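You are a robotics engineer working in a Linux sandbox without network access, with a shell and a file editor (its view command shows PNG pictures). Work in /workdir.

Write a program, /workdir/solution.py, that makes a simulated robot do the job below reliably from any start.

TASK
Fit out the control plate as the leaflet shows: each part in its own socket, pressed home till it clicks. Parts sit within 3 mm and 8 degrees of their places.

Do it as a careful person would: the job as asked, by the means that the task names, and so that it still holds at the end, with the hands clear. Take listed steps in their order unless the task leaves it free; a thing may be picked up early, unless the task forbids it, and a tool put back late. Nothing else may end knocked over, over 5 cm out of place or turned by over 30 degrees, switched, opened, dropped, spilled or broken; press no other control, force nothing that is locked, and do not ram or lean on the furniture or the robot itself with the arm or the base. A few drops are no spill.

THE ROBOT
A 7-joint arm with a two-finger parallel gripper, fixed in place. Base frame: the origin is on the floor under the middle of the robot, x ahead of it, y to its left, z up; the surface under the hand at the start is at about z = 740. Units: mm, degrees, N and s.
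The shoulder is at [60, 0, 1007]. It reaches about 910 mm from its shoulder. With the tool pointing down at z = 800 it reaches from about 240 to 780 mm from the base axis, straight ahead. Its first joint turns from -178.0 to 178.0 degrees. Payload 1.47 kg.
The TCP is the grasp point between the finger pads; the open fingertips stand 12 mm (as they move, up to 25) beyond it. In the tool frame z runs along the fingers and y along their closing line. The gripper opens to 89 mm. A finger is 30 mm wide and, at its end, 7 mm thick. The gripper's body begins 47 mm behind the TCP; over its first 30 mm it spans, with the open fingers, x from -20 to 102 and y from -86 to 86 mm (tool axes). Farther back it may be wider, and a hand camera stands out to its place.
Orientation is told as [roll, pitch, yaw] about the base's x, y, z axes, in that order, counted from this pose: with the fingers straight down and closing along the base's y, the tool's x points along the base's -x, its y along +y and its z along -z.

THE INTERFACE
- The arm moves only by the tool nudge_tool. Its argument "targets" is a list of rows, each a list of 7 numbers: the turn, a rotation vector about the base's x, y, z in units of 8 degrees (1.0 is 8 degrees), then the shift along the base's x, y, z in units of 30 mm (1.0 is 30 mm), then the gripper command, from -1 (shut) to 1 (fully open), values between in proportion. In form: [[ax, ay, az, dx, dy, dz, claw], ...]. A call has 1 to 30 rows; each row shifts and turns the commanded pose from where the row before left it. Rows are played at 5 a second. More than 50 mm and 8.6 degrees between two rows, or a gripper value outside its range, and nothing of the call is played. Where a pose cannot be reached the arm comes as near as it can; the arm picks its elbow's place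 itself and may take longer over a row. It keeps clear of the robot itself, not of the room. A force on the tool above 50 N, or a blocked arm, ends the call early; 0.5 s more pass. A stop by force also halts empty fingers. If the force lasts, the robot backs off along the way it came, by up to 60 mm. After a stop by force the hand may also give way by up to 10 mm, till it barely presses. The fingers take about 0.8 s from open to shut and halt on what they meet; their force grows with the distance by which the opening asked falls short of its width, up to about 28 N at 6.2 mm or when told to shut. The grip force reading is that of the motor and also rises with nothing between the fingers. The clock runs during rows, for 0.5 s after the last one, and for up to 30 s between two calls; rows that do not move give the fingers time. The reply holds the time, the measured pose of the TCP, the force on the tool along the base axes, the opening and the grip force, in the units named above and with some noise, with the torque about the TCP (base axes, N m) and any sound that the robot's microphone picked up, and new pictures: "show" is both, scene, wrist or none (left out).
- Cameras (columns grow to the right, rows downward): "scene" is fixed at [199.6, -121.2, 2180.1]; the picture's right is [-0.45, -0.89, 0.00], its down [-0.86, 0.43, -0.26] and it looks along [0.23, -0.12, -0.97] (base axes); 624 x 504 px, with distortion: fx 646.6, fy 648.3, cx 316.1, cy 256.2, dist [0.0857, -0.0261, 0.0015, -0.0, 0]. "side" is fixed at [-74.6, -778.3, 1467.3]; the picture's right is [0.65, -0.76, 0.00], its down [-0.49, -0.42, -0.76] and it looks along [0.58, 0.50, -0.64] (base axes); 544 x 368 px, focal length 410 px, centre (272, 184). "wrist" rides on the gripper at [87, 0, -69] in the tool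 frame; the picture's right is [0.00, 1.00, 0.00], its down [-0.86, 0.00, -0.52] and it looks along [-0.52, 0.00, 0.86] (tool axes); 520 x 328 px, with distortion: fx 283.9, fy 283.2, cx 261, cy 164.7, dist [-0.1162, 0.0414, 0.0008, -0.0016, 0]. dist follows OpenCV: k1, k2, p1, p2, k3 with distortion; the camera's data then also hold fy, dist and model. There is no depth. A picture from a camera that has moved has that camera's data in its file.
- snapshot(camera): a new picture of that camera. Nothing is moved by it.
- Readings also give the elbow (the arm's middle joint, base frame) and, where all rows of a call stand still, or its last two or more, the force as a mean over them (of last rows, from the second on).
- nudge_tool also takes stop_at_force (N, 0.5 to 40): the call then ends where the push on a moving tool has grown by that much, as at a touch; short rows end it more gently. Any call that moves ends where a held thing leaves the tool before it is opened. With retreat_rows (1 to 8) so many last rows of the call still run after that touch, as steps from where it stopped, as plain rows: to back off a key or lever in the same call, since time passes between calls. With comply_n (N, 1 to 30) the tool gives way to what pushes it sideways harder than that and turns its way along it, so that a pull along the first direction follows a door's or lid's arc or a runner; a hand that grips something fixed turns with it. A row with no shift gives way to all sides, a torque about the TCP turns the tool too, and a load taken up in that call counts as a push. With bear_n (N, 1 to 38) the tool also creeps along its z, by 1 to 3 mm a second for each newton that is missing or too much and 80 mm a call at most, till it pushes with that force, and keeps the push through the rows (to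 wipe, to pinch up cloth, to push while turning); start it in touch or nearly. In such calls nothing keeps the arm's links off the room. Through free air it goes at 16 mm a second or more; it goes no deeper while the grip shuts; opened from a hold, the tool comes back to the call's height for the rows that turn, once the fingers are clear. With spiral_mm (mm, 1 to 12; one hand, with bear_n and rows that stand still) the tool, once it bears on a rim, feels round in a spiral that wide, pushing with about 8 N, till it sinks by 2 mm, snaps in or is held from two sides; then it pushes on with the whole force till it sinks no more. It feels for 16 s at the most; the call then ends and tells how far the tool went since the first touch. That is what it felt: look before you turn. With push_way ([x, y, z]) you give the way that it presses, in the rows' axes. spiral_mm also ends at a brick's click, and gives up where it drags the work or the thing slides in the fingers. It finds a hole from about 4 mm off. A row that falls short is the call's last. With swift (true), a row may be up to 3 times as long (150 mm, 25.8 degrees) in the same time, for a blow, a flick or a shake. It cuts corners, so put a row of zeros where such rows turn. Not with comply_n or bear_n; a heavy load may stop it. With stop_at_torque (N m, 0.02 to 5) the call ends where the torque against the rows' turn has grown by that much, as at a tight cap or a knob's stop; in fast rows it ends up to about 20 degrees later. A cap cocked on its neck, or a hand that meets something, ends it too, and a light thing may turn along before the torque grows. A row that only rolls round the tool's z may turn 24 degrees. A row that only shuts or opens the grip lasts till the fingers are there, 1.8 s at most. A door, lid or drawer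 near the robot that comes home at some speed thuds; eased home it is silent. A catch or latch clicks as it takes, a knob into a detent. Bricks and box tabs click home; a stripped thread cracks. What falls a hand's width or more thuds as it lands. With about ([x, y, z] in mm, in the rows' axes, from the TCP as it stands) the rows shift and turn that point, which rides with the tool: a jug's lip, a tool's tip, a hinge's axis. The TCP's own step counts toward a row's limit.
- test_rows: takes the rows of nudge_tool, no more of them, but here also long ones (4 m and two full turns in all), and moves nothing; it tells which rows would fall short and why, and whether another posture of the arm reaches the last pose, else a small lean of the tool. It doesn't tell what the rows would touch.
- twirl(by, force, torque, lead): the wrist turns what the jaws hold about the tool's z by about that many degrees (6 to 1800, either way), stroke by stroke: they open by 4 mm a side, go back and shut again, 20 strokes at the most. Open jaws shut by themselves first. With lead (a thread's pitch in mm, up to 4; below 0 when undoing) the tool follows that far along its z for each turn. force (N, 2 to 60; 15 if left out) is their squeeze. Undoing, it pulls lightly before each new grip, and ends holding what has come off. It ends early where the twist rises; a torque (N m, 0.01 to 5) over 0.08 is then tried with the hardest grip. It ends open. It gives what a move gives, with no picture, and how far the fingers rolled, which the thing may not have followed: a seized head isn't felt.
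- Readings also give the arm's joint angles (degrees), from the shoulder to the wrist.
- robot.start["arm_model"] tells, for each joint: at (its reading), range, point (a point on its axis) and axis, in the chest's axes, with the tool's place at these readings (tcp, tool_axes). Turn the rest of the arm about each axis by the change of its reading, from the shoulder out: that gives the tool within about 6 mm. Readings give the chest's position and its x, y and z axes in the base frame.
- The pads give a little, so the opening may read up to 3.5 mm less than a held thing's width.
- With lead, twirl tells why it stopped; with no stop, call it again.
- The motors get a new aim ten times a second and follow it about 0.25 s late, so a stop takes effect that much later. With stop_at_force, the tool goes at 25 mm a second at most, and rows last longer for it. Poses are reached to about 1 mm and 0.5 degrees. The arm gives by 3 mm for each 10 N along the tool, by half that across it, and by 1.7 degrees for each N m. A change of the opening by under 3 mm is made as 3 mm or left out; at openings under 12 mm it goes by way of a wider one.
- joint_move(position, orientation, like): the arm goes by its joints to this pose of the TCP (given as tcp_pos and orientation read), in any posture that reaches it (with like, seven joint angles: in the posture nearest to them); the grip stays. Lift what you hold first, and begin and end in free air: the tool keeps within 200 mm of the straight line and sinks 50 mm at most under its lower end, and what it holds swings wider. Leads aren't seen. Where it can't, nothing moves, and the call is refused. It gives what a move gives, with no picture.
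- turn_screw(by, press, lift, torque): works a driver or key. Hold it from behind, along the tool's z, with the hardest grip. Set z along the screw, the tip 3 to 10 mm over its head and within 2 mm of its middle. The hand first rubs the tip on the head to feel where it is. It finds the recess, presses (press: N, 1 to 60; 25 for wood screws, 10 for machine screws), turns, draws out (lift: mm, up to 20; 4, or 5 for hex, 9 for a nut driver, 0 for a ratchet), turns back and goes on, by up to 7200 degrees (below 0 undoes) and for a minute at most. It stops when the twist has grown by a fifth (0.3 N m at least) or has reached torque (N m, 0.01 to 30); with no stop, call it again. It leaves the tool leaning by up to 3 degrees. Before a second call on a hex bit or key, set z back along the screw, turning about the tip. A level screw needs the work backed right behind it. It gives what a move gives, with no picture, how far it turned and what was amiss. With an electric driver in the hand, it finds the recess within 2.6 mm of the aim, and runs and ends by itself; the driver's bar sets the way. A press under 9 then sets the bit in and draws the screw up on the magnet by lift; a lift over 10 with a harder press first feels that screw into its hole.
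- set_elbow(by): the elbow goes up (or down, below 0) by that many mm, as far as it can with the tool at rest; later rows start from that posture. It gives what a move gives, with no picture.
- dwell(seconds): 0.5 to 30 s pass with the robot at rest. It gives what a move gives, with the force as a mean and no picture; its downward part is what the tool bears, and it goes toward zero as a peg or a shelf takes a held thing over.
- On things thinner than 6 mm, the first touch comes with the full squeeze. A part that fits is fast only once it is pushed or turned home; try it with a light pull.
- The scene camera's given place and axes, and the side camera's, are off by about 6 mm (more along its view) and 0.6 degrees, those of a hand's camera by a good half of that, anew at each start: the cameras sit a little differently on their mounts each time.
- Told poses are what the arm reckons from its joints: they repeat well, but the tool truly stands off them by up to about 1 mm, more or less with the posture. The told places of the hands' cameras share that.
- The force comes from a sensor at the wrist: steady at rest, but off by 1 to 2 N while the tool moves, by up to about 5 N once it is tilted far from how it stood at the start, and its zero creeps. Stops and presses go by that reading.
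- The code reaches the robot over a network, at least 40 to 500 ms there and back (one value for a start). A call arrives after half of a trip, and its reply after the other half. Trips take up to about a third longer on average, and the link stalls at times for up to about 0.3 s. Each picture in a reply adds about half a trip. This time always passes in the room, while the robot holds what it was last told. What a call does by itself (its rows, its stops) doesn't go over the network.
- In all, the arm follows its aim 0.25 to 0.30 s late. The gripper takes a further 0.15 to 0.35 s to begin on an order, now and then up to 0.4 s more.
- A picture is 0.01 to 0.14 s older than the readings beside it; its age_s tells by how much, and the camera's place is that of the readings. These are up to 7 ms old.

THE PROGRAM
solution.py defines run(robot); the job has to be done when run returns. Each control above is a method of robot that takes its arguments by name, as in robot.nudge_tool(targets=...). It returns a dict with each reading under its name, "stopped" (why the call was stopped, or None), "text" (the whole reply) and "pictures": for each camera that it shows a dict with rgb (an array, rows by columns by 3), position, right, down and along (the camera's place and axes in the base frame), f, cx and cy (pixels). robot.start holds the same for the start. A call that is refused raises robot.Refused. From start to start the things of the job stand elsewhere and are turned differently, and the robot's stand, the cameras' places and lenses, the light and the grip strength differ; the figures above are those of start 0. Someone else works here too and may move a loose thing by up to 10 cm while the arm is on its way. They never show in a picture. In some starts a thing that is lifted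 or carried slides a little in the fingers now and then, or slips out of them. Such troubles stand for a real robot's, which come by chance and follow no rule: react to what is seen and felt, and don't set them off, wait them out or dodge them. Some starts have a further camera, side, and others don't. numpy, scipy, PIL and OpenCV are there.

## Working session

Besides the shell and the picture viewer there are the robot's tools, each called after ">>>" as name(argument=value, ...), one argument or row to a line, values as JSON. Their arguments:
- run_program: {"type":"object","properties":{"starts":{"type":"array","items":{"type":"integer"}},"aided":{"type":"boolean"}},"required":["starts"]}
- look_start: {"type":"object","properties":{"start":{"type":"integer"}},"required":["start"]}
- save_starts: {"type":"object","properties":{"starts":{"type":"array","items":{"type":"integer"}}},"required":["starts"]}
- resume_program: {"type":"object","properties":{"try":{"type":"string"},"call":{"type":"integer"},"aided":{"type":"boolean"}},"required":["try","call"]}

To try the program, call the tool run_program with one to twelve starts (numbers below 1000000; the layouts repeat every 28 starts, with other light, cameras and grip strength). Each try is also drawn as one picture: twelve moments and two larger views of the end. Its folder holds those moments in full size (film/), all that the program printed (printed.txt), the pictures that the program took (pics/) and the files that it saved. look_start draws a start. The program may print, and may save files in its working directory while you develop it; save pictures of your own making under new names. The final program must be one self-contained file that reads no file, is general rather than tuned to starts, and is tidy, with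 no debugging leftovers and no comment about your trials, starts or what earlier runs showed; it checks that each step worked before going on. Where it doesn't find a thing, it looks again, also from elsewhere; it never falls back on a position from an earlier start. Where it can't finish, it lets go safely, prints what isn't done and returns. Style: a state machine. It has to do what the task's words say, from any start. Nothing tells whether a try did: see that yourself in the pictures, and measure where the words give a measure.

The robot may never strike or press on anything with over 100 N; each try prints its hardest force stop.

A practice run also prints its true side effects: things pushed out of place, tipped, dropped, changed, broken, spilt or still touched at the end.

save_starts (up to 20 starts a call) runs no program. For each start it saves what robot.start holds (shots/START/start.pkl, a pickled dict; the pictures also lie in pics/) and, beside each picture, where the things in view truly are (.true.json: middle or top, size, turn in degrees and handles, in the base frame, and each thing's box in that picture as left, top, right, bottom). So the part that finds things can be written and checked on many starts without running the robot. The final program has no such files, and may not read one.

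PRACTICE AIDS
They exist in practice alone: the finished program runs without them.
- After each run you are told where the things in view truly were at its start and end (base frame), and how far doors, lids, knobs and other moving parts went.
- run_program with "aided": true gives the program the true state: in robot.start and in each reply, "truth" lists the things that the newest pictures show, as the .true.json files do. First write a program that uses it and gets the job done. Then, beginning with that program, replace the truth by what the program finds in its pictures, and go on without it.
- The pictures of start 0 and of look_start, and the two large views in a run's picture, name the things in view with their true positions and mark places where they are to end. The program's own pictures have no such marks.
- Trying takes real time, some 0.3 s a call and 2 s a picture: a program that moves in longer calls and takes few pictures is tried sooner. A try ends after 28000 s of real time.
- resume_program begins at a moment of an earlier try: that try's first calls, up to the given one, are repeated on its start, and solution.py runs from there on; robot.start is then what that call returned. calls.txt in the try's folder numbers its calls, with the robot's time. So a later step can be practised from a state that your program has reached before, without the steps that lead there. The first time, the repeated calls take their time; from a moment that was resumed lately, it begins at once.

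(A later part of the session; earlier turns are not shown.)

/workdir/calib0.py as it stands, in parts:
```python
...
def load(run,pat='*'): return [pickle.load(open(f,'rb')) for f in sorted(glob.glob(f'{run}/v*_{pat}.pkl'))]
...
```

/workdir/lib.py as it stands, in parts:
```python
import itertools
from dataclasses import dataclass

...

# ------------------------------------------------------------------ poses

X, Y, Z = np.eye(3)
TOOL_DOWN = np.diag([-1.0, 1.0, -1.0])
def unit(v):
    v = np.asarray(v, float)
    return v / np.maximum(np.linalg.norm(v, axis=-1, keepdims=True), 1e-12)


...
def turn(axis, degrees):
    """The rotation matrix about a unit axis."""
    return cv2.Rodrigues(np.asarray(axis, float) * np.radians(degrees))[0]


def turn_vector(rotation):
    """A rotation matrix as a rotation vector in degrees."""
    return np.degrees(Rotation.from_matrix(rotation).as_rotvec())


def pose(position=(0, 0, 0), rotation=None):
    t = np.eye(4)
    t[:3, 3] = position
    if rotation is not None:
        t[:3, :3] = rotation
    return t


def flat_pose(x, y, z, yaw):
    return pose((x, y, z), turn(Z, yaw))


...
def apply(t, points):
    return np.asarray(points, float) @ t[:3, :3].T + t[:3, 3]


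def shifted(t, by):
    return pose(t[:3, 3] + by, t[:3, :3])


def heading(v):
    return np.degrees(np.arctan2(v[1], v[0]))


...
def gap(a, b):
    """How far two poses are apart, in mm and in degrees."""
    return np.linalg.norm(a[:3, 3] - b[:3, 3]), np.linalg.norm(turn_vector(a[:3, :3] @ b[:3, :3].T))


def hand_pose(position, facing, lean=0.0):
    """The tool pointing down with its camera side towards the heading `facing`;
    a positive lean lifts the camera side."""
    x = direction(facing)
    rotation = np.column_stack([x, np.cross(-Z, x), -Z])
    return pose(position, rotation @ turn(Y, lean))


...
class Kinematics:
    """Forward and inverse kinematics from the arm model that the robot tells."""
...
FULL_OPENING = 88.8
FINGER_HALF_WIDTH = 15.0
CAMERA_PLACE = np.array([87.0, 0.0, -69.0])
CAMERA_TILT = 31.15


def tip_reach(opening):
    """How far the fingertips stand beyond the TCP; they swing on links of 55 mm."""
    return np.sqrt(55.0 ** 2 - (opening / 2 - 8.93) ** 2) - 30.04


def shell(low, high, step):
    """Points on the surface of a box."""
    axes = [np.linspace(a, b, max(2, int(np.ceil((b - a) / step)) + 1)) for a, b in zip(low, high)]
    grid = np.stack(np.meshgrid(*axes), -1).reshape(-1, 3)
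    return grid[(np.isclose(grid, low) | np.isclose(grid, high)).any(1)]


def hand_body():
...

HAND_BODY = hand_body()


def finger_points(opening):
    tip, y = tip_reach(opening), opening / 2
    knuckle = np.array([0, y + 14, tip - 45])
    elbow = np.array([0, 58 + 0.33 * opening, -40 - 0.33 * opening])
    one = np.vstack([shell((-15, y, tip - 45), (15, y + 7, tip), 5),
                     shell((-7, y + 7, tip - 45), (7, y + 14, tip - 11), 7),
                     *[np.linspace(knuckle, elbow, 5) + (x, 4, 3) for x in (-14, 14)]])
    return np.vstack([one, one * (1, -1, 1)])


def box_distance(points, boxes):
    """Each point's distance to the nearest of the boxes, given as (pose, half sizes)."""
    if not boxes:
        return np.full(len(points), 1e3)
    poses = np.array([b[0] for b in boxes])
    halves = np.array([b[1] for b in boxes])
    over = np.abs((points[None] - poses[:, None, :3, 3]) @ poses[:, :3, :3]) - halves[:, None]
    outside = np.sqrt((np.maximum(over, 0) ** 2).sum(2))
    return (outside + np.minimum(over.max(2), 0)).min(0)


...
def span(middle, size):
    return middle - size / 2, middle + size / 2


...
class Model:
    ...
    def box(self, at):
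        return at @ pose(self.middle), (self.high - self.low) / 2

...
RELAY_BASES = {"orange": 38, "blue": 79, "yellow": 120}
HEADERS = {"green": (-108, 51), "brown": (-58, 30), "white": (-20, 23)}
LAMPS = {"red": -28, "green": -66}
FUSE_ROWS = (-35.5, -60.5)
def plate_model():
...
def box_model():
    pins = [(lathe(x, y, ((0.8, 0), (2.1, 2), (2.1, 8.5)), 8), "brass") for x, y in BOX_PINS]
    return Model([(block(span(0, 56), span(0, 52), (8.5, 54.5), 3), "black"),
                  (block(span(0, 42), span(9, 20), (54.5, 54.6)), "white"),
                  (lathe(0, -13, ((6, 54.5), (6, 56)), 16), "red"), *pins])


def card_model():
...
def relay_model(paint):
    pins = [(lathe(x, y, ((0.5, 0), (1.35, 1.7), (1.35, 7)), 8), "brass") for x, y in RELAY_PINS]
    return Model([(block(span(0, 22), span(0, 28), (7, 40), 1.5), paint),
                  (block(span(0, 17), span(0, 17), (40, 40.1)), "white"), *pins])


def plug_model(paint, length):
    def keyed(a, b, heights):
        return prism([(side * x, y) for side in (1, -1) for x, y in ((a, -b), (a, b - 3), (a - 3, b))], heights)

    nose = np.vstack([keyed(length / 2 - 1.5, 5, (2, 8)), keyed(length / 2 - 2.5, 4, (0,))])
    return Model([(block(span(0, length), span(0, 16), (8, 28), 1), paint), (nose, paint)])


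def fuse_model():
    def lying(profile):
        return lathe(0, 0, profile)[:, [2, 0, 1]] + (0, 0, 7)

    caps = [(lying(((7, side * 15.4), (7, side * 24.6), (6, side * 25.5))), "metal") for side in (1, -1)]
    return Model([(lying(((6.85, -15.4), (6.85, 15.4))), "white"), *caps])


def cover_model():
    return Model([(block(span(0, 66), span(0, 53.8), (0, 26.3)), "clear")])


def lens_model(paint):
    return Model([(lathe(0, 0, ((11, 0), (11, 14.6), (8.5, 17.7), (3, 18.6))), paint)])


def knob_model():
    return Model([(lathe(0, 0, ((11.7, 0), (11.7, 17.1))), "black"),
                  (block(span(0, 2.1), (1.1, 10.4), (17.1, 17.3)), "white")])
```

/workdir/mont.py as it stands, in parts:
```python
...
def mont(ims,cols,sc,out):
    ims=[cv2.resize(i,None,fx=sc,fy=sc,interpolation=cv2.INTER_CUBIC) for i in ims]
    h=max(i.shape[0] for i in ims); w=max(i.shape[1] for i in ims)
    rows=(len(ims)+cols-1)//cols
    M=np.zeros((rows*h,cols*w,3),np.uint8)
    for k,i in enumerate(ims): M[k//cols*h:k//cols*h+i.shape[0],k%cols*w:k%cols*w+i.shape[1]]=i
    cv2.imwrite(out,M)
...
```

View /workdir/start0/pics/000_scene.png

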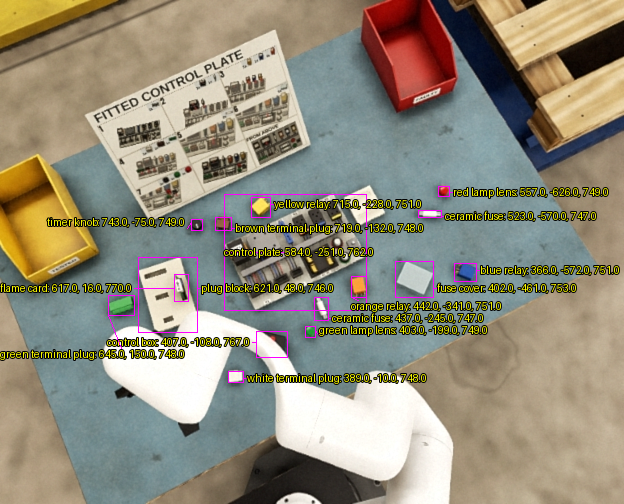

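```bash
cd /workdir && cat meas.py mont.py calib0.py mparts.py | head -120; python3 - <<'E'
import json
t=json.load(open('shots/0/pics/000_scene.true.json'))
print(type(t))
for x in (t if isinstance(t,list) else t['things'])[:16]: print(x)
E
```

```text
from calib0 import *
from mont import mont
def mkview(p,m=np.eye(4)):
    v=View(p,p['tool'],m); v.screens=[(fingers_model(p['opening']),p['tool'])]; return v
def draw(model,at,v,sc=3,box=None,around=(),gam=.7,screens=False):
    o=Outline(model,at,v,2,2.5,around)
    if box is None and len(o.points): box=np.r_[np.maximum(o.pixels.min(0)-12,0),o.pixels.max(0)+12].astype(int)
    if box is None: box=[0,0,v.width,v.height]
    im=v.rgb[box[1]:box[3],box[0]:box[2],::-1]; im=(255*(im/255.)**gam).astype(np.uint8)
    if sc>20: sc=sc/max(im.shape[:2])
    im=cv2.resize(im,None,fx=sc,fy=sc,interpolation=cv2.INTER_CUBIC)
    if len(o.points):
      for u,s in zip(o.pixels,o.support()): cv2.circle(im,tuple((((u-box[:2]+.5)*sc-.5)*16).round().astype(int)),16,(0,255,0) if s>.4 else (0,0,255),-1,cv2.LINE_AA,4)
    return im
def measure(build,par,sets,widths=(3,2,1.5,1,1,.8),fixed=(),spread=(20,20,.2,.05,.05,10),sp=1.5,sig=2.):
    """sets: list of [pose, views]; fits the free parameters and the poses"""
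    par=dict(par); names=[n for n in par if n not in fixed]; n=len(names); tot=np.zeros(n+6*len(sets)); start=[s[0] for s in sets]
    pr=np.r_[np.full(n,1/sig**2),np.tile(stiffness(spread),len(sets))]
    for width in widths:
        M=Model(build(par)); D=np.array([(np.vstack([q[0] for q in build({**par,k:par[k]+.01})])-M.corners)/.01 for k in names])
        O=[];L=[]
        for i,(at,views) in enumerate(sets):
            for v in views:
                o=Outline(M,at,v,np.ceil(2.2*width+1),sp)
                if not len(o.points): continue
                d=D[:,o.ends[:,0]]*(1-o.share)+D[:,o.ends[:,1]]*o.share
                l=np.zeros((len(o.points),len(tot))); l[:,:n]=np.einsum('pij,ij->ip',d,o.gradient@at[:3,:3]); l[:,n+6*i:n+6*i+6]=o.lever(pose(at[:3,3]))
                # each view may sway
                O.append(o);L.append(l)
        step=np.zeros(len(tot)); sw=np.zeros((len(O),3))
        for w in np.geomspace(width,.6*width,8):
            A=np.diag(pr); b=-pr*(tot+step); keep=[]
            for j,(o,l) in enumerate(zip(O,L)):
                g=o.gradient; off,f=o.pull(l@step+g@sw[j],w)
                C=np.linalg.inv((g.T*f)@g+np.eye(3)/.06**2); Bm=(l.T*f)@g; c=g.T@(f*off)-sw[j]/.06**2
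                A+=(l.T*f)@l-Bm@C@Bm.T; b+=l.T@(f*off)-Bm@C@c; keep.append((C,Bm,c))
            dx=np.linalg.solve(A,b); step+=dx
            for j,(C,Bm,c) in enumerate(keep): sw[j]+=C@(c-Bm.T@dx)
        tot+=step
        for k,s in zip(names,step): par[k]+=s
        for i,s in enumerate(sets): fr=pose(start[i][:3,3]); s[0]=fr@twist(tot[n+6*i:n+6*i+6])@inverse(fr)@start[i]
    sd=np.sqrt(np.diag(np.linalg.inv(A)))
    print('  '.join(f'{k}={par[k]:.2f}'+('?' if s>.15 else '') for k,s in zip(names,sd)))
    return par
import sys,cv2,pickle,numpy as np
def load(f):
    if f.endswith('.pkl'):
        r=pickle.load(open(f,'rb')); return list(r['pictures'].values())[0]['rgb'][:,:,::-1]
    return cv2.imread(f)
def mont(ims,cols,sc,out):
    ims=[cv2.resize(i,None,fx=sc,fy=sc,interpolation=cv2.INTER_CUBIC) for i in ims]
    h=max(i.shape[0] for i in ims); w=max(i.shape[1] for i in ims)
    rows=(len(ims)+cols-1)//cols
    M=np.zeros((rows*h,cols*w,3),np.uint8)
    for k,i in enumerate(ims): M[k//cols*h:k//cols*h+i.shape[0],k%cols*w:k%cols*w+i.shape[1]]=i
    cv2.imwrite(out,M)
if __name__=='__main__':
    mont([load(f) for f in sys.argv[4:]],int(sys.argv[2]),float(sys.argv[3]),sys.argv[1])
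from lib import *
import pickle,glob,sys
from scipy.optimize import least_squares
np.set_printoptions(precision=2,suppress=True,linewidth=170)
def load(run,pat='*'): return [pickle.load(open(f,'rb')) for f in sorted(glob.glob(f'{run}/v*_{pat}.pkl'))]
if __name__=='__main__':
    P=load('runs/007_start15'); V=[View(p,p['tool']) for p in P]
    E=np.array([np.r_[(inverse(p['tool'])@v.told)[:3,3],turn_vector((inverse(p['tool'])@v.told)[:3,:3]@(inverse(P[0]['tool'])@V[0].told)[:3,:3].T)] for p,v in zip(P,V)]); print(E.mean(0),E.std(0))
    sift=cv2.SIFT_create(contrastThreshold=0.03); F=[]
    for v in V:
        k,d=sift.detectAndCompute(cv2.cvtColor(v.rgb,cv2.COLOR_RGB2GRAY),None); u=np.array([x.pt for x in k])-0.25
        r=v.rays(u)@v.pose[:3,:3]; F.append((r,d))
    M=[]
    def epi(i,j,a,b,m):
        A,B=V[i].told@m,V[j].told@m; t=unit(B[:3,3]-A[:3,3]); ra,rb=a@A[:3,:3].T,b@B[:3,:3].T
        n=np.cross(t,ra); n2=np.cross(t,rb); return 284*(n*rb).sum(1)/np.sqrt((n**2).sum(1)+(n2**2).sum(1))
    for i in range(len(V)):
        for j in range(i):
            m=[a for a,b in cv2.BFMatcher().knnMatch(F[i][1],F[j][1],k=2) if a.distance<.65*b.distance]
            if len(m)<6: continue
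            a,b=F[i][0][[x.queryIdx for x in m]],F[j][0][[x.trainIdx for x in m]]
            ok=abs(epi(i,j,a,b,np.eye(4)))<12
            M.append((i,j,a[ok],b[ok]))
    f=lambda x:np.concatenate([epi(*m,twist(x*[1,1,1,.01,.01,.01])) for m in M])
    x=least_squares(f,np.zeros(6),loss='cauchy',f_scale=2).x; x=least_squares(f,x,loss='cauchy',f_scale=.5).x
    print(x,len(f(x)),np.median(abs(f(x))),np.median(abs(f(0*x))))
    m=twist(x*[1,1,1,.01,.01,.01]); np.save('mount15.npy',m); print(inverse(P[0]['tool'])@V[0].told@m)
    for i,v in enumerate(V): print(i,apply(inverse(flat_pose(590,-190,740,-90)),v.pose[:3,3]).round(),int(angle_between(v.pose[:3,2],-Z)),end='; ')
from meas import *
PL=plate_model()
def calib(run):
    P=load(run,'plate'); t=[t for t in P[0]['truth'] if t['name']=='control plate'][0]
    m,F=fit_mount(PL,flat_pose(*t['centre'][:2],740,t['yaw']),[mkview(p) for p in P],np.eye(4)); print(run,small_motion(m)*[1,1,1,57.3,57.3,57.3],F.pose[:3,3],heading(F.pose[:3,0]),F.support); return m,F.pose[2,3]
RUNS={r:calib(r) for r in ('runs/008_start1','runs/008_start25')}
def sets(name,M,rest,z0=0):
    S=[]
    for r,(m,z) in RUNS.items():
        P=load(r,name.replace(' ','_')); G={}
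        for p in P:
            v=mkview(p,m); ts=[t for t in p['truth'] if t['name']==name]
            if not ts: continue
            t=min(ts,key=lambda t:np.linalg.norm(v.project(np.array(t['centre']))-[261,145])); G.setdefault(tuple(t['centre']),(t,[]))[1].append(v)
        for t,V in G.values():
            R=turn(Z,t['yaw'])@rest; T=pose(np.array(t['centre'])-R@M.middle,R); T[2,3]+=z+z0-apply(T,M.corners)[:,2].min()
            T=fit(M,T,V,(5,5,.01,.01,.01,3),(6,4,2)).pose; S.append([T,V])
    return S
G=lambda p:type('g',(),p)
def relay(p,c='blue'):
    g=G(p); return [(block(span(0,g.w),span(0,g.d),(g.z0,g.z1),g.b),c),(block(span(0,g.lw),span(0,g.ld),(g.z1,g.z1+.1)),'white')]+[(lathe(x,y,((.5,0),(g.r,g.t),(g.r,g.z0)),8),'brass') for x,y in RELAY_PINS]
def plug(p,c,L):
    g=G(p); a=L/2-g.nl
    nose=np.vstack([prism([(s*u,v) for s in (1,-1) for u,v in ((a,-g.nd),(a,g.nd-g.cut),(a-g.cut,g.nd))],(g.t,g.z0)),prism([(s*u,v) for s in (1,-1) for u,v in ((a-g.tx,-g.nd+g.ty),(a-g.tx,g.nd-g.cut),(a-g.cut,g.nd-g.ty))],(0,))])
    return [(block(span(0,L+g.dl),span(0,g.d),(g.z0,g.z1),g.b),c),(nose,c)]
def cbox(p):
    g=G(p); return [(block(span(0,g.w),span(0,g.d),(g.z0,g.z1),g.b),'black'),(block(span(0,g.lw),span(g.ly,g.ld),(g.z1,g.z1+.1)),'white'),(lathe(0,g.by,((g.br,g.z1),(g.br,g.bz)),16),'red')]+[(lathe(x,y,((.8,0),(g.r,2),(g.r,g.z0)),8),'brass') for x,y in BOX_PINS]
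def card(p):
    g=G(p); return [(block(span(0,g.t),span(0,g.w),(g.f1,g.z1)),'board'),(block(span(0,g.tw),span(0,g.tl),(g.t0,g.t1),g.b),'white'),(block(span(0,g.fw),span(0,g.fl),(g.f0,g.f1),.5),'black'),
      (block((g.t/2,g.bx),(g.by0,g.by1),(g.bz0,g.bz1),.6),'blue'),(block((g.t/2,g.kx),(g.ky0,g.ky1),(g.kz0,g.kz1)),'black')]
def fuse(p):
    g=G(p); sw=lambda c:c[:,[2,0,1]]+(0,0,7)
    return [(sw(lathe(0,0,((g.r,-g.c),(g.r,g.c)))),'white')]+[(sw(lathe(0,0,((g.rc,s*g.c),(g.rc,s*(g.l-1)),(g.rc-1,s*g.l)))),'metal') for s in (1,-1)]
def cover(p): g=G(p); return [(block(span(0,g.w),span(0,g.d),(0,g.h)),'clear')]
<class 'dict'>
{'name': 'control plate', 'centre': [584.0, -251.0, 762.0], 'size': [280.0, 170.0, 44.0], 'yaw': -91.0, 'tilt': 0, 'foot_top_z': [740.0, 784.0], 'box': [224, 194, 366, 310]}
{'name': 'control box', 'centre': [407.0, -108.0, 767.0], 'size': [56.0, 52.0, 55.0], 'yaw': 50.0, 'tilt': 0, 'foot_top_z': [740.0, 795.0], 'box': [256, 331, 287, 357]}
{'name': 'orange relay', 'centre': [442.0, -341.0, 751.0], 'size': [22.0, 28.0, 40.0], 'yaw': 166.0, 'tilt': 90, 'foot_top_z': [740.0, 762.0], 'box': [351, 276, 366, 297]}
{'name': 'blue relay', 'centre': [366.0, -572.0, 751.0], 'size': [22.0, 28.0, 40.0], 'yaw': 42.0, 'tilt': 90, 'foot_top_z': [740.0, 762.0], 'box': [454, 263, 476, 281]}
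{'name': 'yellow relay', 'centre': [715.0, -228.0, 751.0], 'size': [22.0, 28.0, 40.0], 'yaw': -72.0, 'tilt': 90, 'foot_top_z': [740.0, 762.0], 'box': [251, 197, 270, 217]}
{'name': 'flame card', 'centre': [617.0, 16.0, 770.0], 'size': [12.0, 52.0, 50.0], 'yaw': -98.0, 'tilt': 0, 'foot_top_z': [745.0, 795.0], 'box': [174, 274, 188, 301]}
{'name': 'green terminal plug', 'centre': [645.0, 150.0, 748.0], 'size': [51.0, 16.0, 28.0], 'yaw': 83.0, 'tilt': 90, 'foot_top_z': [740.0, 756.0], 'box': [108, 295, 134, 315]}
{'name': 'brown terminal plug', 'centre': [719.0, -132.0, 748.0], 'size': [30.0, 16.0, 28.0], 'yaw': -124.0, 'tilt': 90, 'foot_top_z': [740.0, 756.0], 'box': [215, 217, 231, 230]}
{'name': 'white terminal plug', 'centre': [389.0, -10.0, 748.0], 'size': [23.0, 16.0, 28.0], 'yaw': 157.0, 'tilt': 90, 'foot_top_z': [740.0, 756.0], 'box': [228, 371, 243, 382]}
{'name': 'ceramic fuse', 'centre': [523.0, -570.0, 747.0], 'size': [51.0, 14.0, 14.0], 'yaw': -120.0, 'tilt': 0, 'foot_top_z': [740.0, 754.0], 'box': [418, 210, 441, 217]}
{'name': 'ceramic fuse', 'centre': [437.0, -245.0, 747.0], 'size': [51.0, 14.0, 14.0], 'yaw': -6.0, 'tilt': 0, 'foot_top_z': [740.0, 754.0], 'box': [314, 297, 328, 320]}
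{'name': 'fuse cover', 'centre': [402.0, -461.0, 753.0], 'size': [66.0, 54.0, 27.0], 'yaw': -142.0, 'tilt': 0, 'foot_top_z': [740.0, 767.0], 'box': [395, 261, 433, 297]}
{'name': 'red lamp lens', 'centre': [557.0, -626.0, 749.0], 'size': [22.0, 22.0, 19.0], 'yaw': -154.0, 'tilt': 0, 'foot_top_z': [740.0, 759.0], 'box': [438, 186, 449, 196]}
{'name': 'green lamp lens', 'centre': [403.0, -199.0, 749.0], 'size': [22.0, 22.0, 19.0], 'yaw': -24.0, 'tilt': 0, 'foot_top_z': [740.0, 759.0], 'box': [305, 326, 315, 337]}
{'name': 'timer knob', 'centre': [743.0, -75.0, 749.0], 'size': [23.0, 23.0, 18.0], 'yaw': 88.0, 'tilt': 0, 'foot_top_z': [740.0, 758.0], 'box': [191, 219, 202, 230]}
{'name': 'plug block', 'centre': [621.0, 48.0, 746.0], 'size': [96.0, 148.0, 12.0], 'yaw': -98.0, 'tilt': 0, 'foot_top_z': [740.0, 752.0], 'box': [138, 257, 197, 332]}
```

```bash
cd /workdir && ls runs/007_start15/*.pkl | head -40 | xargs -n1 basename | tr '\n' ' '; python3 - <<'E'
from meas import *
P=load('runs/007_start15')
ims=[P[i]['rgb'][:,:,::-1] for i in (2,10,16,24)]
mont(ims,2,1.5,'/tmp/m.png')
E
```

```text
v000_plate.pkl v001_plate.pkl v002_plate.pkl v003_plate.pkl v004_plate.pkl v005_plate.pkl v006_plate.pkl v007_plate.pkl v008_plate.pkl v009_plate.pkl v010_plate.pkl v011_plate.pkl v012_plate.pkl v013_plate.pkl v014_plate.pkl v015_plate.pkl v016_plate.pkl v017_plate.pkl v018_plate.pkl v019_plate.pkl v020_plate.pkl v021_plate.pkl v022_plate.pkl v023_plate.pkl v024_plate.pkl v025_plate.pkl v026_plate.pkl v027_plate.pkl v028_plate.pkl v029_plate.pkl v030_plate.pkl 
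```

View /tmp/m.png

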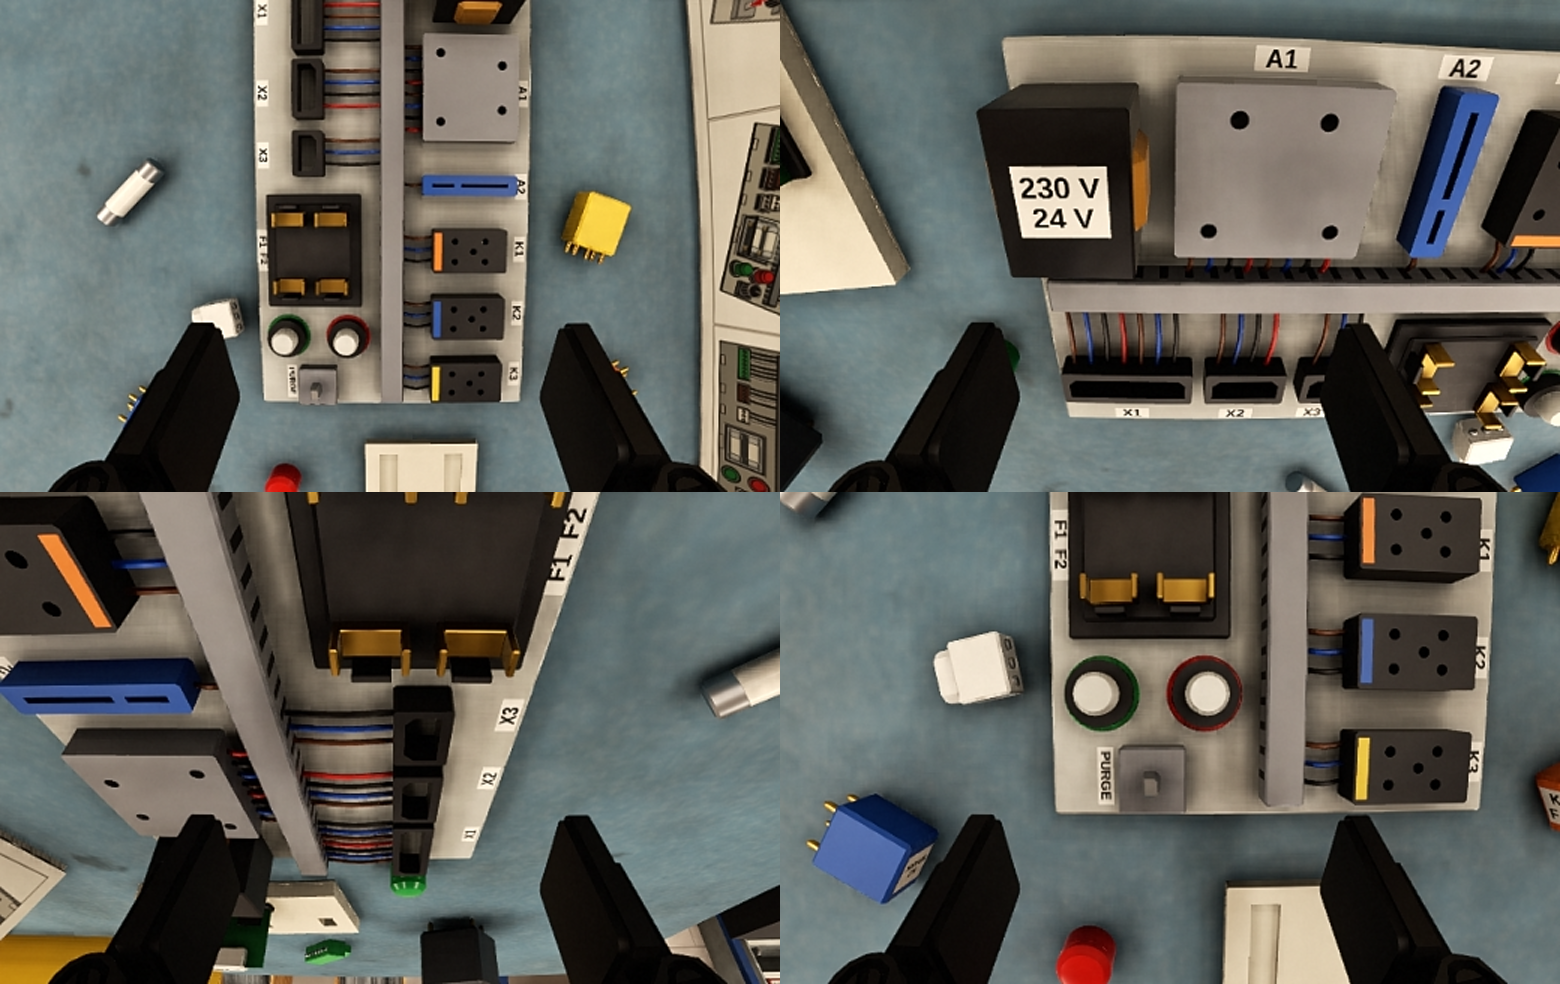

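```bash
cd /workdir && cat >> src/b_arm.py <<'E'


class Arm:
    """The robot's moves and its newest readings."""

    def __init__(self, robot):
        self.robot, self.kinematics = robot, Kinematics(robot.start)
        self.claw, self.clicks = 1.0, 0
        self.read(robot.start)

    def read(self, reply):
        rotation = Rotation.from_euler("xyz", reply["orientation"], degrees=True).as_matrix()
        self.tool = pose(reply["tcp_pos"], rotation @ TOOL_DOWN)
        self.joints, self.opening = np.array(reply["joint angles"], float), reply["opening"]
        self.force, self.stopped = np.array(reply["ft_force"], float), reply.get("stopped")
        self.pictures = reply.get("pictures") or {}
        self.reply = reply  #dbg
        self.heard = {k: v for k, v in reply.items() if "sound" in k or "hear" in k}  #dbg
        if self.heard or self.stopped: log("   ~", self.heard, self.stopped)  #dbg
        self.clicks += "click" in str(self.heard)

    def rows(self, goal, step=40.0):
        """The rows that lead straight to a pose."""
        spin, shift = turn_vector(goal[:3, :3] @ self.tool[:3, :3].T), goal[:3, 3] - self.tool[:3, 3]
        count = int(max(1, np.ceil(np.linalg.norm(shift) / step), np.ceil(np.linalg.norm(spin) / 6)))
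        return [[*(spin / count / 8), *(shift / count / 30), self.claw]] * count

    def still(self, count):
        return [[0, 0, 0, 0, 0, 0, self.claw]] * count

    def play(self, rows, **options):
        """Plays rows; tells whether they ran to their end."""
        for k in range(0, len(rows), 30):
            self.read(self.robot.nudge_tool(targets=np.array(rows[k:k + 30], float).tolist(), **options))
            if self.stopped:
                return False
        return True

    def move(self, goal, step=40.0, **options):
        return self.play(self.rows(goal, step) + self.still(1), **options)

    def settle(self, goal, within=0.35):
        """Works the joints' friction out of a pose."""
        for _ in range(4):
            shift, spin = gap(self.tool, goal)
            if shift < within and spin < 0.4:
                return
            self.play(self.rows(goal) + self.still(2))

    def aim_fingers(self, opening):
        """Sets the opening that the next rows ask for."""
        self.claw = float(np.clip(2 * opening / FULL_OPENING - 1, -1, 1))

    def grip(self, opening):
        self.aim_fingers(opening)
        self.play(self.still(3))

    def swing(self, joints):
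        """Goes by the joints to a posture; tells whether it got there."""
        goal = self.kinematics.forward(joints)[0]
        angles = Rotation.from_matrix(goal[:3, :3] @ TOOL_DOWN).as_euler("xyz", degrees=True)
        try:
            self.read(self.robot.joint_move(position=goal[:3, 3].tolist(), orientation=angles.tolist(),
                                            like=joints.tolist()))
        except self.robot.Refused as refusal:
            log("   refused", refusal)  #dbg
            return False
        return gap(self.tool, goal)[0] < 8
E
python3 - <<'E'
s=open('/workdir/src/c_hand.py').read()
i=s.index('def box_distance')
s=s[:i]+'''class Obstacles:
    """Boxes, each given as (pose, half sizes), that stand on the bench."""

    def __init__(self, boxes, bench):
        self.bench = bench
        self.poses, self.halves = (np.array(v) for v in zip(*boxes))
        reach = (np.abs(self.poses[:, :3, :3]) @ self.halves[:, :, None])[..., 0] + FAR
        self.low, self.high = self.poses[:, :3, 3] - reach, self.poses[:, :3, 3] + reach

    def distance(self, points):
        """How near the points come to a box, up to FAR."""
        near = np.flatnonzero((self.low < points.max(0)).all(1) & (self.high > points.min(0)).all(1))
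        i, k = np.nonzero(((points[:, None] > self.low[near]) & (points[:, None] < self.high[near])).all(2))
        poses = self.poses[near[k]]
        over = np.abs(np.einsum("pi,pij->pj", points[i] - poses[:, :3, 3], poses[:, :3, :3])) - self.halves[near[k]]
        return (np.linalg.norm(np.maximum(over, 0), axis=1) + np.minimum(over.max(1), 0)).min(initial=FAR)

    def clearance(self, points):
        return min(self.distance(points), points[:, 2].min() - self.bench)

    def around_hand(self, tool, opening):
        """The room that the fingers have, or the hand's body with its margin if that is less."""
        return min(self.distance(apply(tool, finger_points(round(opening)))),
                   self.clearance(apply(tool, HAND_BODY)) - BODY_MARGIN)

    def around_arm(self, joint_points):
        wrist, elbow = joint_points[5], joint_points[3]
        balls = np.linspace(wrist, (wrist + elbow) / 2, 4)
        return self.clearance((balls[:, None] + LINK_BALL).reshape(-1, 3)) - BODY_MARGIN
'''
s=s.replace('CAMERA_TILT = 31.15\n','CAMERA_TILT = 31.15\nFAR = 30.0\nBODY_MARGIN = 4.0\n')
s=s.replace('HAND_BODY = hand_body()\n','HAND_BODY = hand_body()\nLINK_BALL = 62 * unit(shell((-1, -1, -1), (1, 1, 1), 0.7))\n')
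s=s.replace('def finger_points','@functools.cache\ndef finger_points')
open('/workdir/src/c_hand.py','w').write(s)
s=open('/workdir/src/a_geom.py').read()
s=s.replace('import itertools\n','import functools\nimport itertools\n')
s=s.replace('\n\n# ------------------------------------------------------------------ poses','''
import pickle, time  #dbg
np.set_printoptions(precision=2, suppress=True, linewidth=200)  #dbg
def log(*a): print(*[np.round(v, 2) if isinstance(v, (float, np.floating)) else v for v in a])  #dbg

# ------------------------------------------------------------------ poses''')
open('/workdir/src/a_geom.py','w').write(s)
E
cat > src/g_parts.py <<'E'
@dataclass(eq=False)
class Part:
    """`seat` is its fitted pose on the plate, `body` the box that the pads may hold, `tips` the
    fingertips' height on it for fitting, `depth` how far it enters its socket, `axis` the axis
    it is round about, and `alike` the turn after which it fits again."""

    name: str
    model: Model
    seat: np.ndarray
    body: np.ndarray
    tips: float
    depth: float
    axis: np.ndarray = None
    alike: int = 360
    stands: bool = True
    at: np.ndarray = None
    fitted: bool = False

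    def closings(self, at):
        """The directions, in its frame, along which the fingers can close on it as it lies."""
        up = at[2, :3]
        if self.axis is None:
            ways = [X, Y]
        elif abs(self.axis @ up) > 0.9:
            ways = [turn(self.axis, a) @ Y for a in range(0, 180, 15)]
        else:
            ways = [unit(np.cross(self.axis, up))] + [X] * int(self.axis @ X)
        return [way for way in ways if abs(way @ up) < 0.55]

    def width(self, closing):
        size = np.ptp(self.body, axis=1)
        return size[1] if self.axis is not None and abs(self.axis @ closing) < 0.5 else np.abs(closing) @ size

    def face(self, closing):
        """Points midway between the two places where pads that close this way can bear."""
        grid = np.stack(np.meshgrid(*[np.linspace(a, b, 9)[1:-1] for a, b in self.body]), -1).reshape(-1, 3)
        middle = self.body.mean(1)
        if self.axis is not None and abs(self.axis @ closing) < 0.5:
            return middle + np.outer(np.unique((grid - middle) @ self.axis), self.axis)
        return grid[np.abs((grid - middle) @ closing) < 1e-6]


def leaflet_parts():
    """The parts in the order in which the leaflet fits them."""
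    def part(name, model, place, size, heights, tips, depth, **more):
        body = np.array([span(0, size[0]), span(0, size[1]), heights], float)
        return Part(name, model, pose(place), body, tips, depth, **more)

    parts = [part("control box", box_model(), (-58, 46, 13), (56, 52), (10, 54), 28, 8.5),
             part("flame card", card_model(), (-1, 46, 13.5), (12, 28), (37, 49.6), 36, 7, stands=False)]
    parts += [part(f"{paint} relay", relay_model(paint), (x, 46, 16.5), (22, 28), (8, 40), 20, 7)
              for paint, x in RELAY_BASES.items()]
    parts += [part(f"{paint} plug", plug_model(paint, length), (x, -50, 12.5), (length, 16), (8, 28), 13, 8)
              for paint, (x, length) in HEADERS.items()]
    parts += [part(f"fuse {k + 1}", fuse_model(), (39, y, 17.5), (51, 14), (0, 14), 3, 9, axis=X, alike=180)
              for k, y in enumerate(FUSE_ROWS)]
    parts += [part("fuse cover", cover_model(), (39, -48, 13.8), (66, 53.8), (0, 26.3), 10, 17, alike=180)]
    parts += [part(f"{paint} lens", lens_model(paint), (94, y, 17.4), (22, 22), (0, 15), 5, 7.2, axis=Z, alike=15)
              for paint, y in LAMPS.items()]
    return parts + [part("timer knob", knob_model(), (125, -47, 19), (23.4, 23.4), (0, 17), 5, 10, axis=Z)]


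PLATE = plate_model()
E
cat > src/h_plan.py <<'E'
# ------------------------------------------------------------------ what stands where, and how to move among it

class Room:
    """The bench with the plate, the parts and whatever else stands on it."""

    def __init__(self, kinematics):
        self.kinematics = kinematics
        self.bench, self.plate = 740.0, None
        self.parts = leaflet_parts()
        self.fixtures, self.spots = [], np.zeros((0, 2))

    def obstacles(self, without=None):
        boxes = self.fixtures + (PLATE.boxes(self.plate) if self.plate is not None else [])
        boxes += [p.model.box(p.at) for p in self.parts if p.at is not None and p is not without]
        return Obstacles(boxes, self.bench)

    def resting(self, model, xy, rotation):
        """The pose of a model that rests on the bench with its middle over a point."""
        lowest = (model.hull @ rotation[2]).min()
        return pose((*(np.asarray(xy) - (rotation @ model.middle)[:2]), self.bench - lowest), rotation)

    def free_spots(self, part, obstacles):
        """Clear places to set a part down: roomy ones that the arm reaches well come first."""
        poses, halves = obstacles.poses, obstacles.halves
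        points = np.column_stack([self.spots, np.full(len(self.spots), self.bench + 8)])
        over = np.abs((points[None] - poses[:, None, :3, 3]) @ poses[:, :3, :3]) - halves[:, None]
        space = np.linalg.norm(np.maximum(over, 0), axis=2).min(0) - np.linalg.norm(part.model.high[:2])
        reach = np.linalg.norm(self.spots - self.kinematics.shoulder[:2], axis=1)
        way = sum(np.linalg.norm(self.spots - at[:2, 3], axis=1) for at in (part.at, self.plate @ part.seat))
        merit = np.minimum(space, 70) - 0.3 * np.maximum(np.abs(reach - 500) - 90, 0) - 0.06 * way
        chosen = []
        for k in np.argsort(-merit):
            if space[k] > 18 and all(np.linalg.norm(self.spots[k] - other) > 60 for other in chosen):
                chosen.append(self.spots[k])
        return chosen[:10]

    def route(self, joints, goal, opening, obstacles, load):
        """A clear way to a pose: the height to rise to first, and the postures to pass.
        `load` holds points of what is carried, in the tool's frame."""
        solve, forward = self.kinematics.solve, self.kinematics.forward
        points = np.vstack([HAND_BODY, finger_points(round(opening)), load])
        start = forward(joints)[0]

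        def raised(tool, level):
            return shifted(tool, Z * max(0, self.bench + level - apply(tool, points)[:, 2].min()))

        def drawn_in(tool, level):
            tool = raised(tool, level)
            out = tool[:3, 3] * (1, 1, 0)
            return shifted(tool, unit(out) * (np.clip(np.linalg.norm(out), 380, 520) - np.linalg.norm(out)))

        def clear(postures):
            least = min(12, *(obstacles.clearance(apply(forward(q)[0], points)) - 1 for q in postures[::len(postures) - 1]))
            for a, b in zip(postures, postures[1:]):
                for q in np.linspace(a, b, int(np.abs(b - a).max() / 2.5) + 2):
                    tool, joint_points, _ = forward(q)
                    if obstacles.clearance(apply(tool, points)) < max(least, 3) or obstacles.around_arm(joint_points) < 0:
                        return False
            return True

        for level, detour in ((30, 0), (55, 0), (85, 0), (130, 0), (85, 1), (130, 1), (200, 0), (200, 1), (290, 0), (290, 1)):
            tools = [raised(start, level), *[drawn_in(t, level) for t in (start, goal)] * detour, raised(goal, level)]
            postures = [solve(tool) for tool in tools]
            if gap(tools[0], start)[0] < 1:
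                postures[0] = joints
            if all(q is not None for q in postures) and clear(postures):
                return tools[0][2, 3] - start[2, 3], postures[1:]
        return None


@dataclass
class Move:
    """One pick and place: the tool in the part's frame, the openings before, on and after it,
    and where the part goes."""

    hand: np.ndarray
    opening: float
    width: float
    release: float
    goal: np.ndarray
    fits: bool


class Planner:
    """Finds the next move of a part. One that cannot be fitted as it lies is first set down
    within easy reach, or stood upright there."""

    LEANS = sorted(range(-45, 71, 5), key=lambda lean: abs(lean - 1))

    def __init__(self, room, part):
        self.room, self.part, self.kinematics = room, part, room.kinematics
        self.obstacles = room.obstacles(part)
        self.spots = room.free_spots(part, self.obstacles)

    def plan(self):
        for steps, self.margin in ((0, 3.0), (1, 7.0), (2, 7.0), (0, 1.0), (1, 2.5), (2, 2.5), (3, 2.5), (1, 0.5), (2, 0.5)):
            move = self.first_move(self.part.at, steps)
            if move:
                return move
        return None

    def first_move(self, at, steps):
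        """The first of the moves that fit the part after so many set-downs."""
        if steps == 0:
            return self.fitting(at)
        rests = [Z] * self.part.stands if steps == 1 else sorted((Z, X, -X, Y, -Y, -Z), key=lambda up: -up @ at[2, :3])
        for up in rests:
            for hand, opening, width in itertools.islice(self.picks(at, up), 4):
                for goal, release in itertools.islice(self.places(hand, width, up), 14):
                    if self.first_move(goal, steps - 1):
                        return Move(hand, opening, width, release, goal, False)
        return None

    def space(self, tool, opening, width):
        """The least room that the hand has on its way down to a pose and as it shuts there."""
        for height in (0, 50):
            joints = self.kinematics.solve(shifted(tool, Z * height), 7.0)
            if joints is None or self.obstacles.around_arm(self.kinematics.forward(joints)[1]) < 0:
                return -np.inf
        stations = [(0, width)] + [(height, opening) for height in (0, 10, 22, 45)]
        return min(self.obstacles.around_hand(shifted(tool, Z * h), o) for h, o in stations)

    def widest(self, tool, width, extras, margin):
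        """The first of the openings that has room at a pose, or None."""
        for extra in extras:
            opening = min(width + extra, FULL_OPENING)
            space = self.space(tool, opening, width)
            if space >= margin:
                return opening
            if space < -12:
                break
        return None

    def fitting(self, at):
        """The best move that takes the upright part straight into its socket."""
        part, best, merit = self.part, None, -np.inf
        if at[2, 2] < 0.98:
            return None
        leans = [0] if part.stands else self.LEANS
        for lean, closing, side in itertools.product(leans, part.closings(at), (1, -1)):
            if best and lean != best_lean:
                break
            width = part.width(closing)
            rotation = np.column_stack([np.cross(side * closing, -Z), side * closing, -Z]) @ turn(Y, lean)
            hand = pose(Z * part.tips - rotation[:, 2] * tip_reach(width), rotation)
            opening = self.widest(at @ hand, width, (20, 13, 8), self.margin)
            if opening is None:
                continue
            for spin in range(0, 360, part.alike):
                goal = self.room.plate @ part.seat @ pose(rotation=turn(Z, spin))
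                if part.axis is Z and abs((goal @ hand)[:3, 1] @ self.room.plate[:3, 1]) < 0.99:
                    continue
                space = self.space(goal @ hand, width + 4, width)
                if space < 0.5:
                    continue
                wrist = max(abs(self.kinematics.solve(t @ hand, 7.0)[6]) for t in (at, goal))
                value = min(space, 5) + 0.1 * opening - 0.13 * width - 0.01 * wrist - 0.1 * max(wrist - 140, 0)
                if value > merit:
                    release = self.widest(goal @ hand, width, (12, 8), 2.5) or width + 4
                    best, merit, best_lean = Move(hand, opening, width, release, goal, True), value, lean
        return best

    def picks(self, at, up):
        """Grasps of the part as it lies with which it can be set down with `up` upward."""
        part, now = self.part, at[2, :3]
        closings = [c for c in part.closings(at) if abs(c @ up) < 0.01]
        options = []
        for closing, side, lean in itertools.product(closings, (1, -1), self.LEANS):
            y = side * closing
            z = turn(y, lean) @ unit(y * (y @ now) - now)
            after = np.degrees(np.arctan2(np.cross(y, z) @ up, -z @ up))
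            if -45.1 < after < 70.1:
                strain = max(max(a - 1, -1.7 * a) for a in (lean, after))
                options.append((strain + 0.1 * part.width(closing), np.column_stack([np.cross(y, z), y, z])))
        floors = [(now, self.room.bench - at[2, 3]), (up, (part.model.hull @ up).min())]
        for _, rotation in sorted(options, key=lambda option: option[0]):
            width = part.width(rotation[:, 1])
            if self.kinematics.solve(at @ pose(part.body.mean(1) - 20 * rotation[:, 2], rotation)) is None:
                continue
            for lift in (2.5, 7, 12):
                hand = self.pad_place(rotation, width, floors, lift)
                opening = hand is not None and self.widest(at @ hand, width, (20, 13, 8), self.margin)
                if opening:
                    yield hand, opening, width
                    break

    def pad_place(self, rotation, width, floors, lift):
        """The tool's pose on the part that gives the pads the best hold and keeps the fingertips
        `lift` above each floor, given as (up, level) in the part's frame."""
        middle, axes = self.part.body.mean(1), rotation[:, ::2]
        face = (self.part.face(rotation[:, 1]) - middle) @ axes
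        tips = np.stack(np.meshgrid(np.arange(-20, 20.5), np.arange(-16, 14.5, 0.5)), -1).reshape(-1, 2)
        for up, level in floors:
            corner = FINGER_HALF_WIDTH * abs(rotation[:, 0] @ up) + (width / 2 + 17) * abs(rotation[:, 1] @ up)
            tips = tips[(middle + tips @ axes.T) @ up - corner > level + lift]
        if not len(tips):
            return None
        off = face - tips[:, None]
        held = (np.abs(off[..., 0]) < FINGER_HALF_WIDTH - 1) & (off[..., 1] < -1) & (off[..., 1] > -30)
        centre = np.linalg.norm(held @ face, axis=1) / np.maximum(held.sum(1), 1)
        k = np.argmax(held.mean(1) - 0.02 * centre - 0.002 * np.abs(tips[:, 0]) + 0.004 * tips[:, 1])
        if held[k].mean() < 0.12 or centre[k] > 16:
            return None
        return pose(middle + axes @ tips[k] - rotation[:, 2] * tip_reach(width), rotation)

    def places(self, hand, width, up):
        """Poses on the bench, with `up` upward, in which this grasp can leave the part."""
        level = np.array([np.cross(hand[:3, 1], -up), -hand[:3, 1], up])
        for spot in self.spots:
            outward = heading(spot - self.kinematics.shoulder[:2])
            for facing in (0, 35, -35, 70, -70, 110, -110, 150, -150):
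                goal = self.room.resting(self.part.model, spot, turn(Z, outward + facing) @ level)
                release = self.widest(goal @ hand, width, (20, 13), self.margin + 3)
                if release:
                    yield goal, release
E
cat > build.py <<'E'
"""build.py [final|lib|X.py]: src -> solution.py (dev: keeps #dbg lines and src/dev_*.py; final: strips them)"""
import sys,glob,re
mode=sys.argv[1] if len(sys.argv)>1 else 'dev'
mods=sorted(glob.glob('/workdir/src/[a-z]_*.py'))
txt='\n\n'.join(open(m).read().strip('\n')+'\n' for m in mods)
open('/workdir/lib.py','w').write(txt)
if mode=='final':
    txt=''.join(l for l in txt.splitlines(True) if not l.rstrip().endswith('#dbg')).replace(' as refusal:',':')
    txt=re.sub(r'\n{4,}','\n\n\n',txt)
elif mode.endswith('.py'):
    for f in sys.argv[1:]: txt+='\n\n'+open(f).read()
if mode!='lib': open('/workdir/solution.py','w').write(txt)
E
cat > x_truth.py <<'E'
def truth_name(p): return p.name.replace(' plug',' terminal plug').replace(' lens',' lamp lens') if 'fuse ' not in p.name or 'cover' in p.name else 'ceramic fuse'
def truth_pose(p,t,bench=740):
    R=turn(Z,t['yaw'])
    if t['tilt']>45: R=R@(turn(Y,-90) if 'relay' in p.name else turn(X,90))
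    T=pose(np.array(t['centre'])-R@p.model.middle,R); T[2,3]+=t['foot_top_z'][0]-740+bench-apply(T,p.model.hull)[:,2].min(); return T
def truth_room(room,things):
    seen={}
    for t in things: seen[(t['name'],tuple(t['centre']))]=t
    things=list(seen.values()); room.fixtures=[]
    for t in things:
        if t['name']=='control plate' and room.plate is None: room.plate=flat_pose(*t['centre'][:2],740,t['yaw'])
        if t['name'] in('plug block','fuse cradle'): room.fixtures.append((flat_pose(*t['centre'],t['yaw']),np.array(t['size'])/2))
    for p in room.parts:
        c=[t for t in things if t['name']==truth_name(p)]
        if c: p.at=truth_pose(p,c[0],room.bench); things.remove(c[0])
    pts=np.array([p.at[:2,3] for p in room.parts if p.at is not None])
    room.spots=np.array([(x,y) for x in np.arange(300,760,15.) for y in np.arange(pts[:,1].min(),pts[:,1].max(),15.)])
    far=pts[pts[:,0]>770]; y=room.plate[1,3]
    room.fixtures.append((pose((900,y,870)),np.array([110,170,130.])))
E
cat > tplan.py <<'E'
from lib import *
import json,glob,sys
exec(open('x_truth.py').read())
def lean(T): return int(round(np.degrees(np.arctan2(T[2,0],-T[2,2]))))
for s in map(int,sys.argv[1:]):
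    st=pickle.load(open(f'shots/{s}/start.pkl','rb')); K=Kinematics(st); room=Room(K); things=[]
    for f in glob.glob(f'shots/{s}/pics/*.true.json'): things+=json.load(open(f))['things']
    truth_room(room,things); room.fixtures.pop(); out=[]; t0=time.time(); worst=0
    for p in room.parts:
        if p.at is None: out.append('?'); p.at=room.plate@p.seat; continue
        seq=''
        for k in range(4):
            t1=time.time(); m=Planner(room,p).plan(); worst=max(worst,time.time()-t1)
            if m is None: seq+='FAIL'; break
            seq+=('F'+(str(lean(p.at@m.hand)) if lean(p.at@m.hand) else '') if m.fits else f'{lean(p.at@m.hand)}>{lean(m.goal@m.hand)},'); p.at=m.goal
            if m.fits: break
        p.at=room.plate@p.seat; out.append(seq)
    print(s,' '.join(out),'| %.0fs %.1f'%(time.time()-t0,worst),flush=True)
E
python3 build.py lib && python3 tplan.py 0 1 2 3
```

```text
Still running in the background as job /tmp/bash_jobs.1000/55895958443f (pid 2012).
```

```bash
cd /workdir && cat /tmp/bash_jobs.1000/55895958443f/stdout /tmp/bash_jobs.1000/55895958443f/stderr; kill -- -$(cat /tmp/bash_jobs.1000/55895958443f/pid); cat > /tmp/t.py <<'E'
from lib import *
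import json,glob,sys
exec(open('x_truth.py').read())
s=0
st=pickle.load(open(f'shots/{s}/start.pkl','rb')); K=Kinematics(st); room=Room(K); things=[]
for f in glob.glob(f'shots/{s}/pics/*.true.json'): things+=json.load(open(f))['things']
truth_room(room,things); room.fixtures.pop()
p=room.parts[0]; P=Planner(room,p); print(P.spots); P.margin=3
T=hand_pose((407,-108,790),50); q=K.solve(T); pts=K.forward(q)[1]; print(pts, P.obstacles.around_arm(pts), P.obstacles.around_hand(T,70), P.space(T,70,52))
t=time.time(); print(P.fitting(p.at), time.time()-t)
E
timeout 100 python3 -c "exec(open('/tmp/t.py').read())"
```

```text
[array([ 315., -311.]), array([450., 139.]), array([ 300., -371.]), array([465.,  79.]), array([480., -41.]), array([390., 124.]), array([ 420., -101.]), array([ 300., -251.]), array([ 315., -116.]), array([330., 139.])]
[[  59.9     0.   1006.9 ]
 [  59.9     0.   1006.9 ]
 [  61.91   -0.57 1299.9 ]
 [ 112.01  -16.25 1299.51]
 [ 334.39  -85.46 1036.74]
 [ 334.39  -85.46 1036.74]
 [ 407.   -108.    939.8 ]] 26.0 26.0 26.0
Move(hand=array([[ 1.  ,  0.  ,  0.  ,  0.  ],
       [ 0.  , -1.  ,  0.  ,  0.  ],
       [ 0.  ,  0.  , -1.  , 50.24],
       [ 0.  ,  0.  ,  0.  ,  1.  ]]), opening=np.float64(72.0), width=np.float64(52.0), release=np.float64(64.0), goal=array([[  -0.02,    1.  ,    0.  ,  631.01],
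       [  -1.  ,   -0.02,    0.  , -193.81],
       [   0.  ,    0.  ,    1.  ,  753.  ],
       [   0.  ,    0.  ,    0.  ,    1.  ]]), fits=True) 0.022587299346923828
```

```bash
cd /workdir && cat >> /tmp/t.py <<'E'
for p in room.parts[1:]:
    P=Planner(room,p)
    for steps,P.margin in ((0,3),(1,7)):
        t=time.time(); m=P.first_move(p.at,steps); print(p.name,steps,m is not None,round(time.time()-t,2),flush=True)
        if m: break
    p.at=room.plate@p.seat
E
timeout 100 python3 -c "exec(open('/tmp/t.py').read())" | tail -n +12
```

```text
       [ 0.  ,  0.  ,  0.  ,  1.  ]]), opening=np.float64(72.0), width=np.float64(52.0), release=np.float64(64.0), goal=array([[  -0.02,    1.  ,    0.  ,  631.01],
       [  -1.  ,   -0.02,    0.  , -193.81],
       [   0.  ,    0.  ,    1.  ,  753.  ],
       [   0.  ,    0.  ,    0.  ,    1.  ]]), fits=True) 0.021624088287353516
flame card 0 True 0.01
orange relay 0 False 0.0
orange relay 1 True 0.03
blue relay 0 False 0.0
blue relay 1 True 0.02
yellow relay 0 False 0.0
yellow relay 1 False 0.38
green plug 0 False 0.0
green plug 1 False 0.21
brown plug 0 False 0.0
brown plug 1 False 0.59
white plug 0 False 0.0
white plug 1 True 0.03
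fuse 1 0 False 0.0
fuse 1 1 True 0.06
fuse 2 0 True 0.05
fuse cover 0 True 0.03
red lens 0 False 0.01
red lens 1 True 0.3
green lens 0 False 0.18
green lens 1 False 10.52
timer knob 0 True 0.04
```

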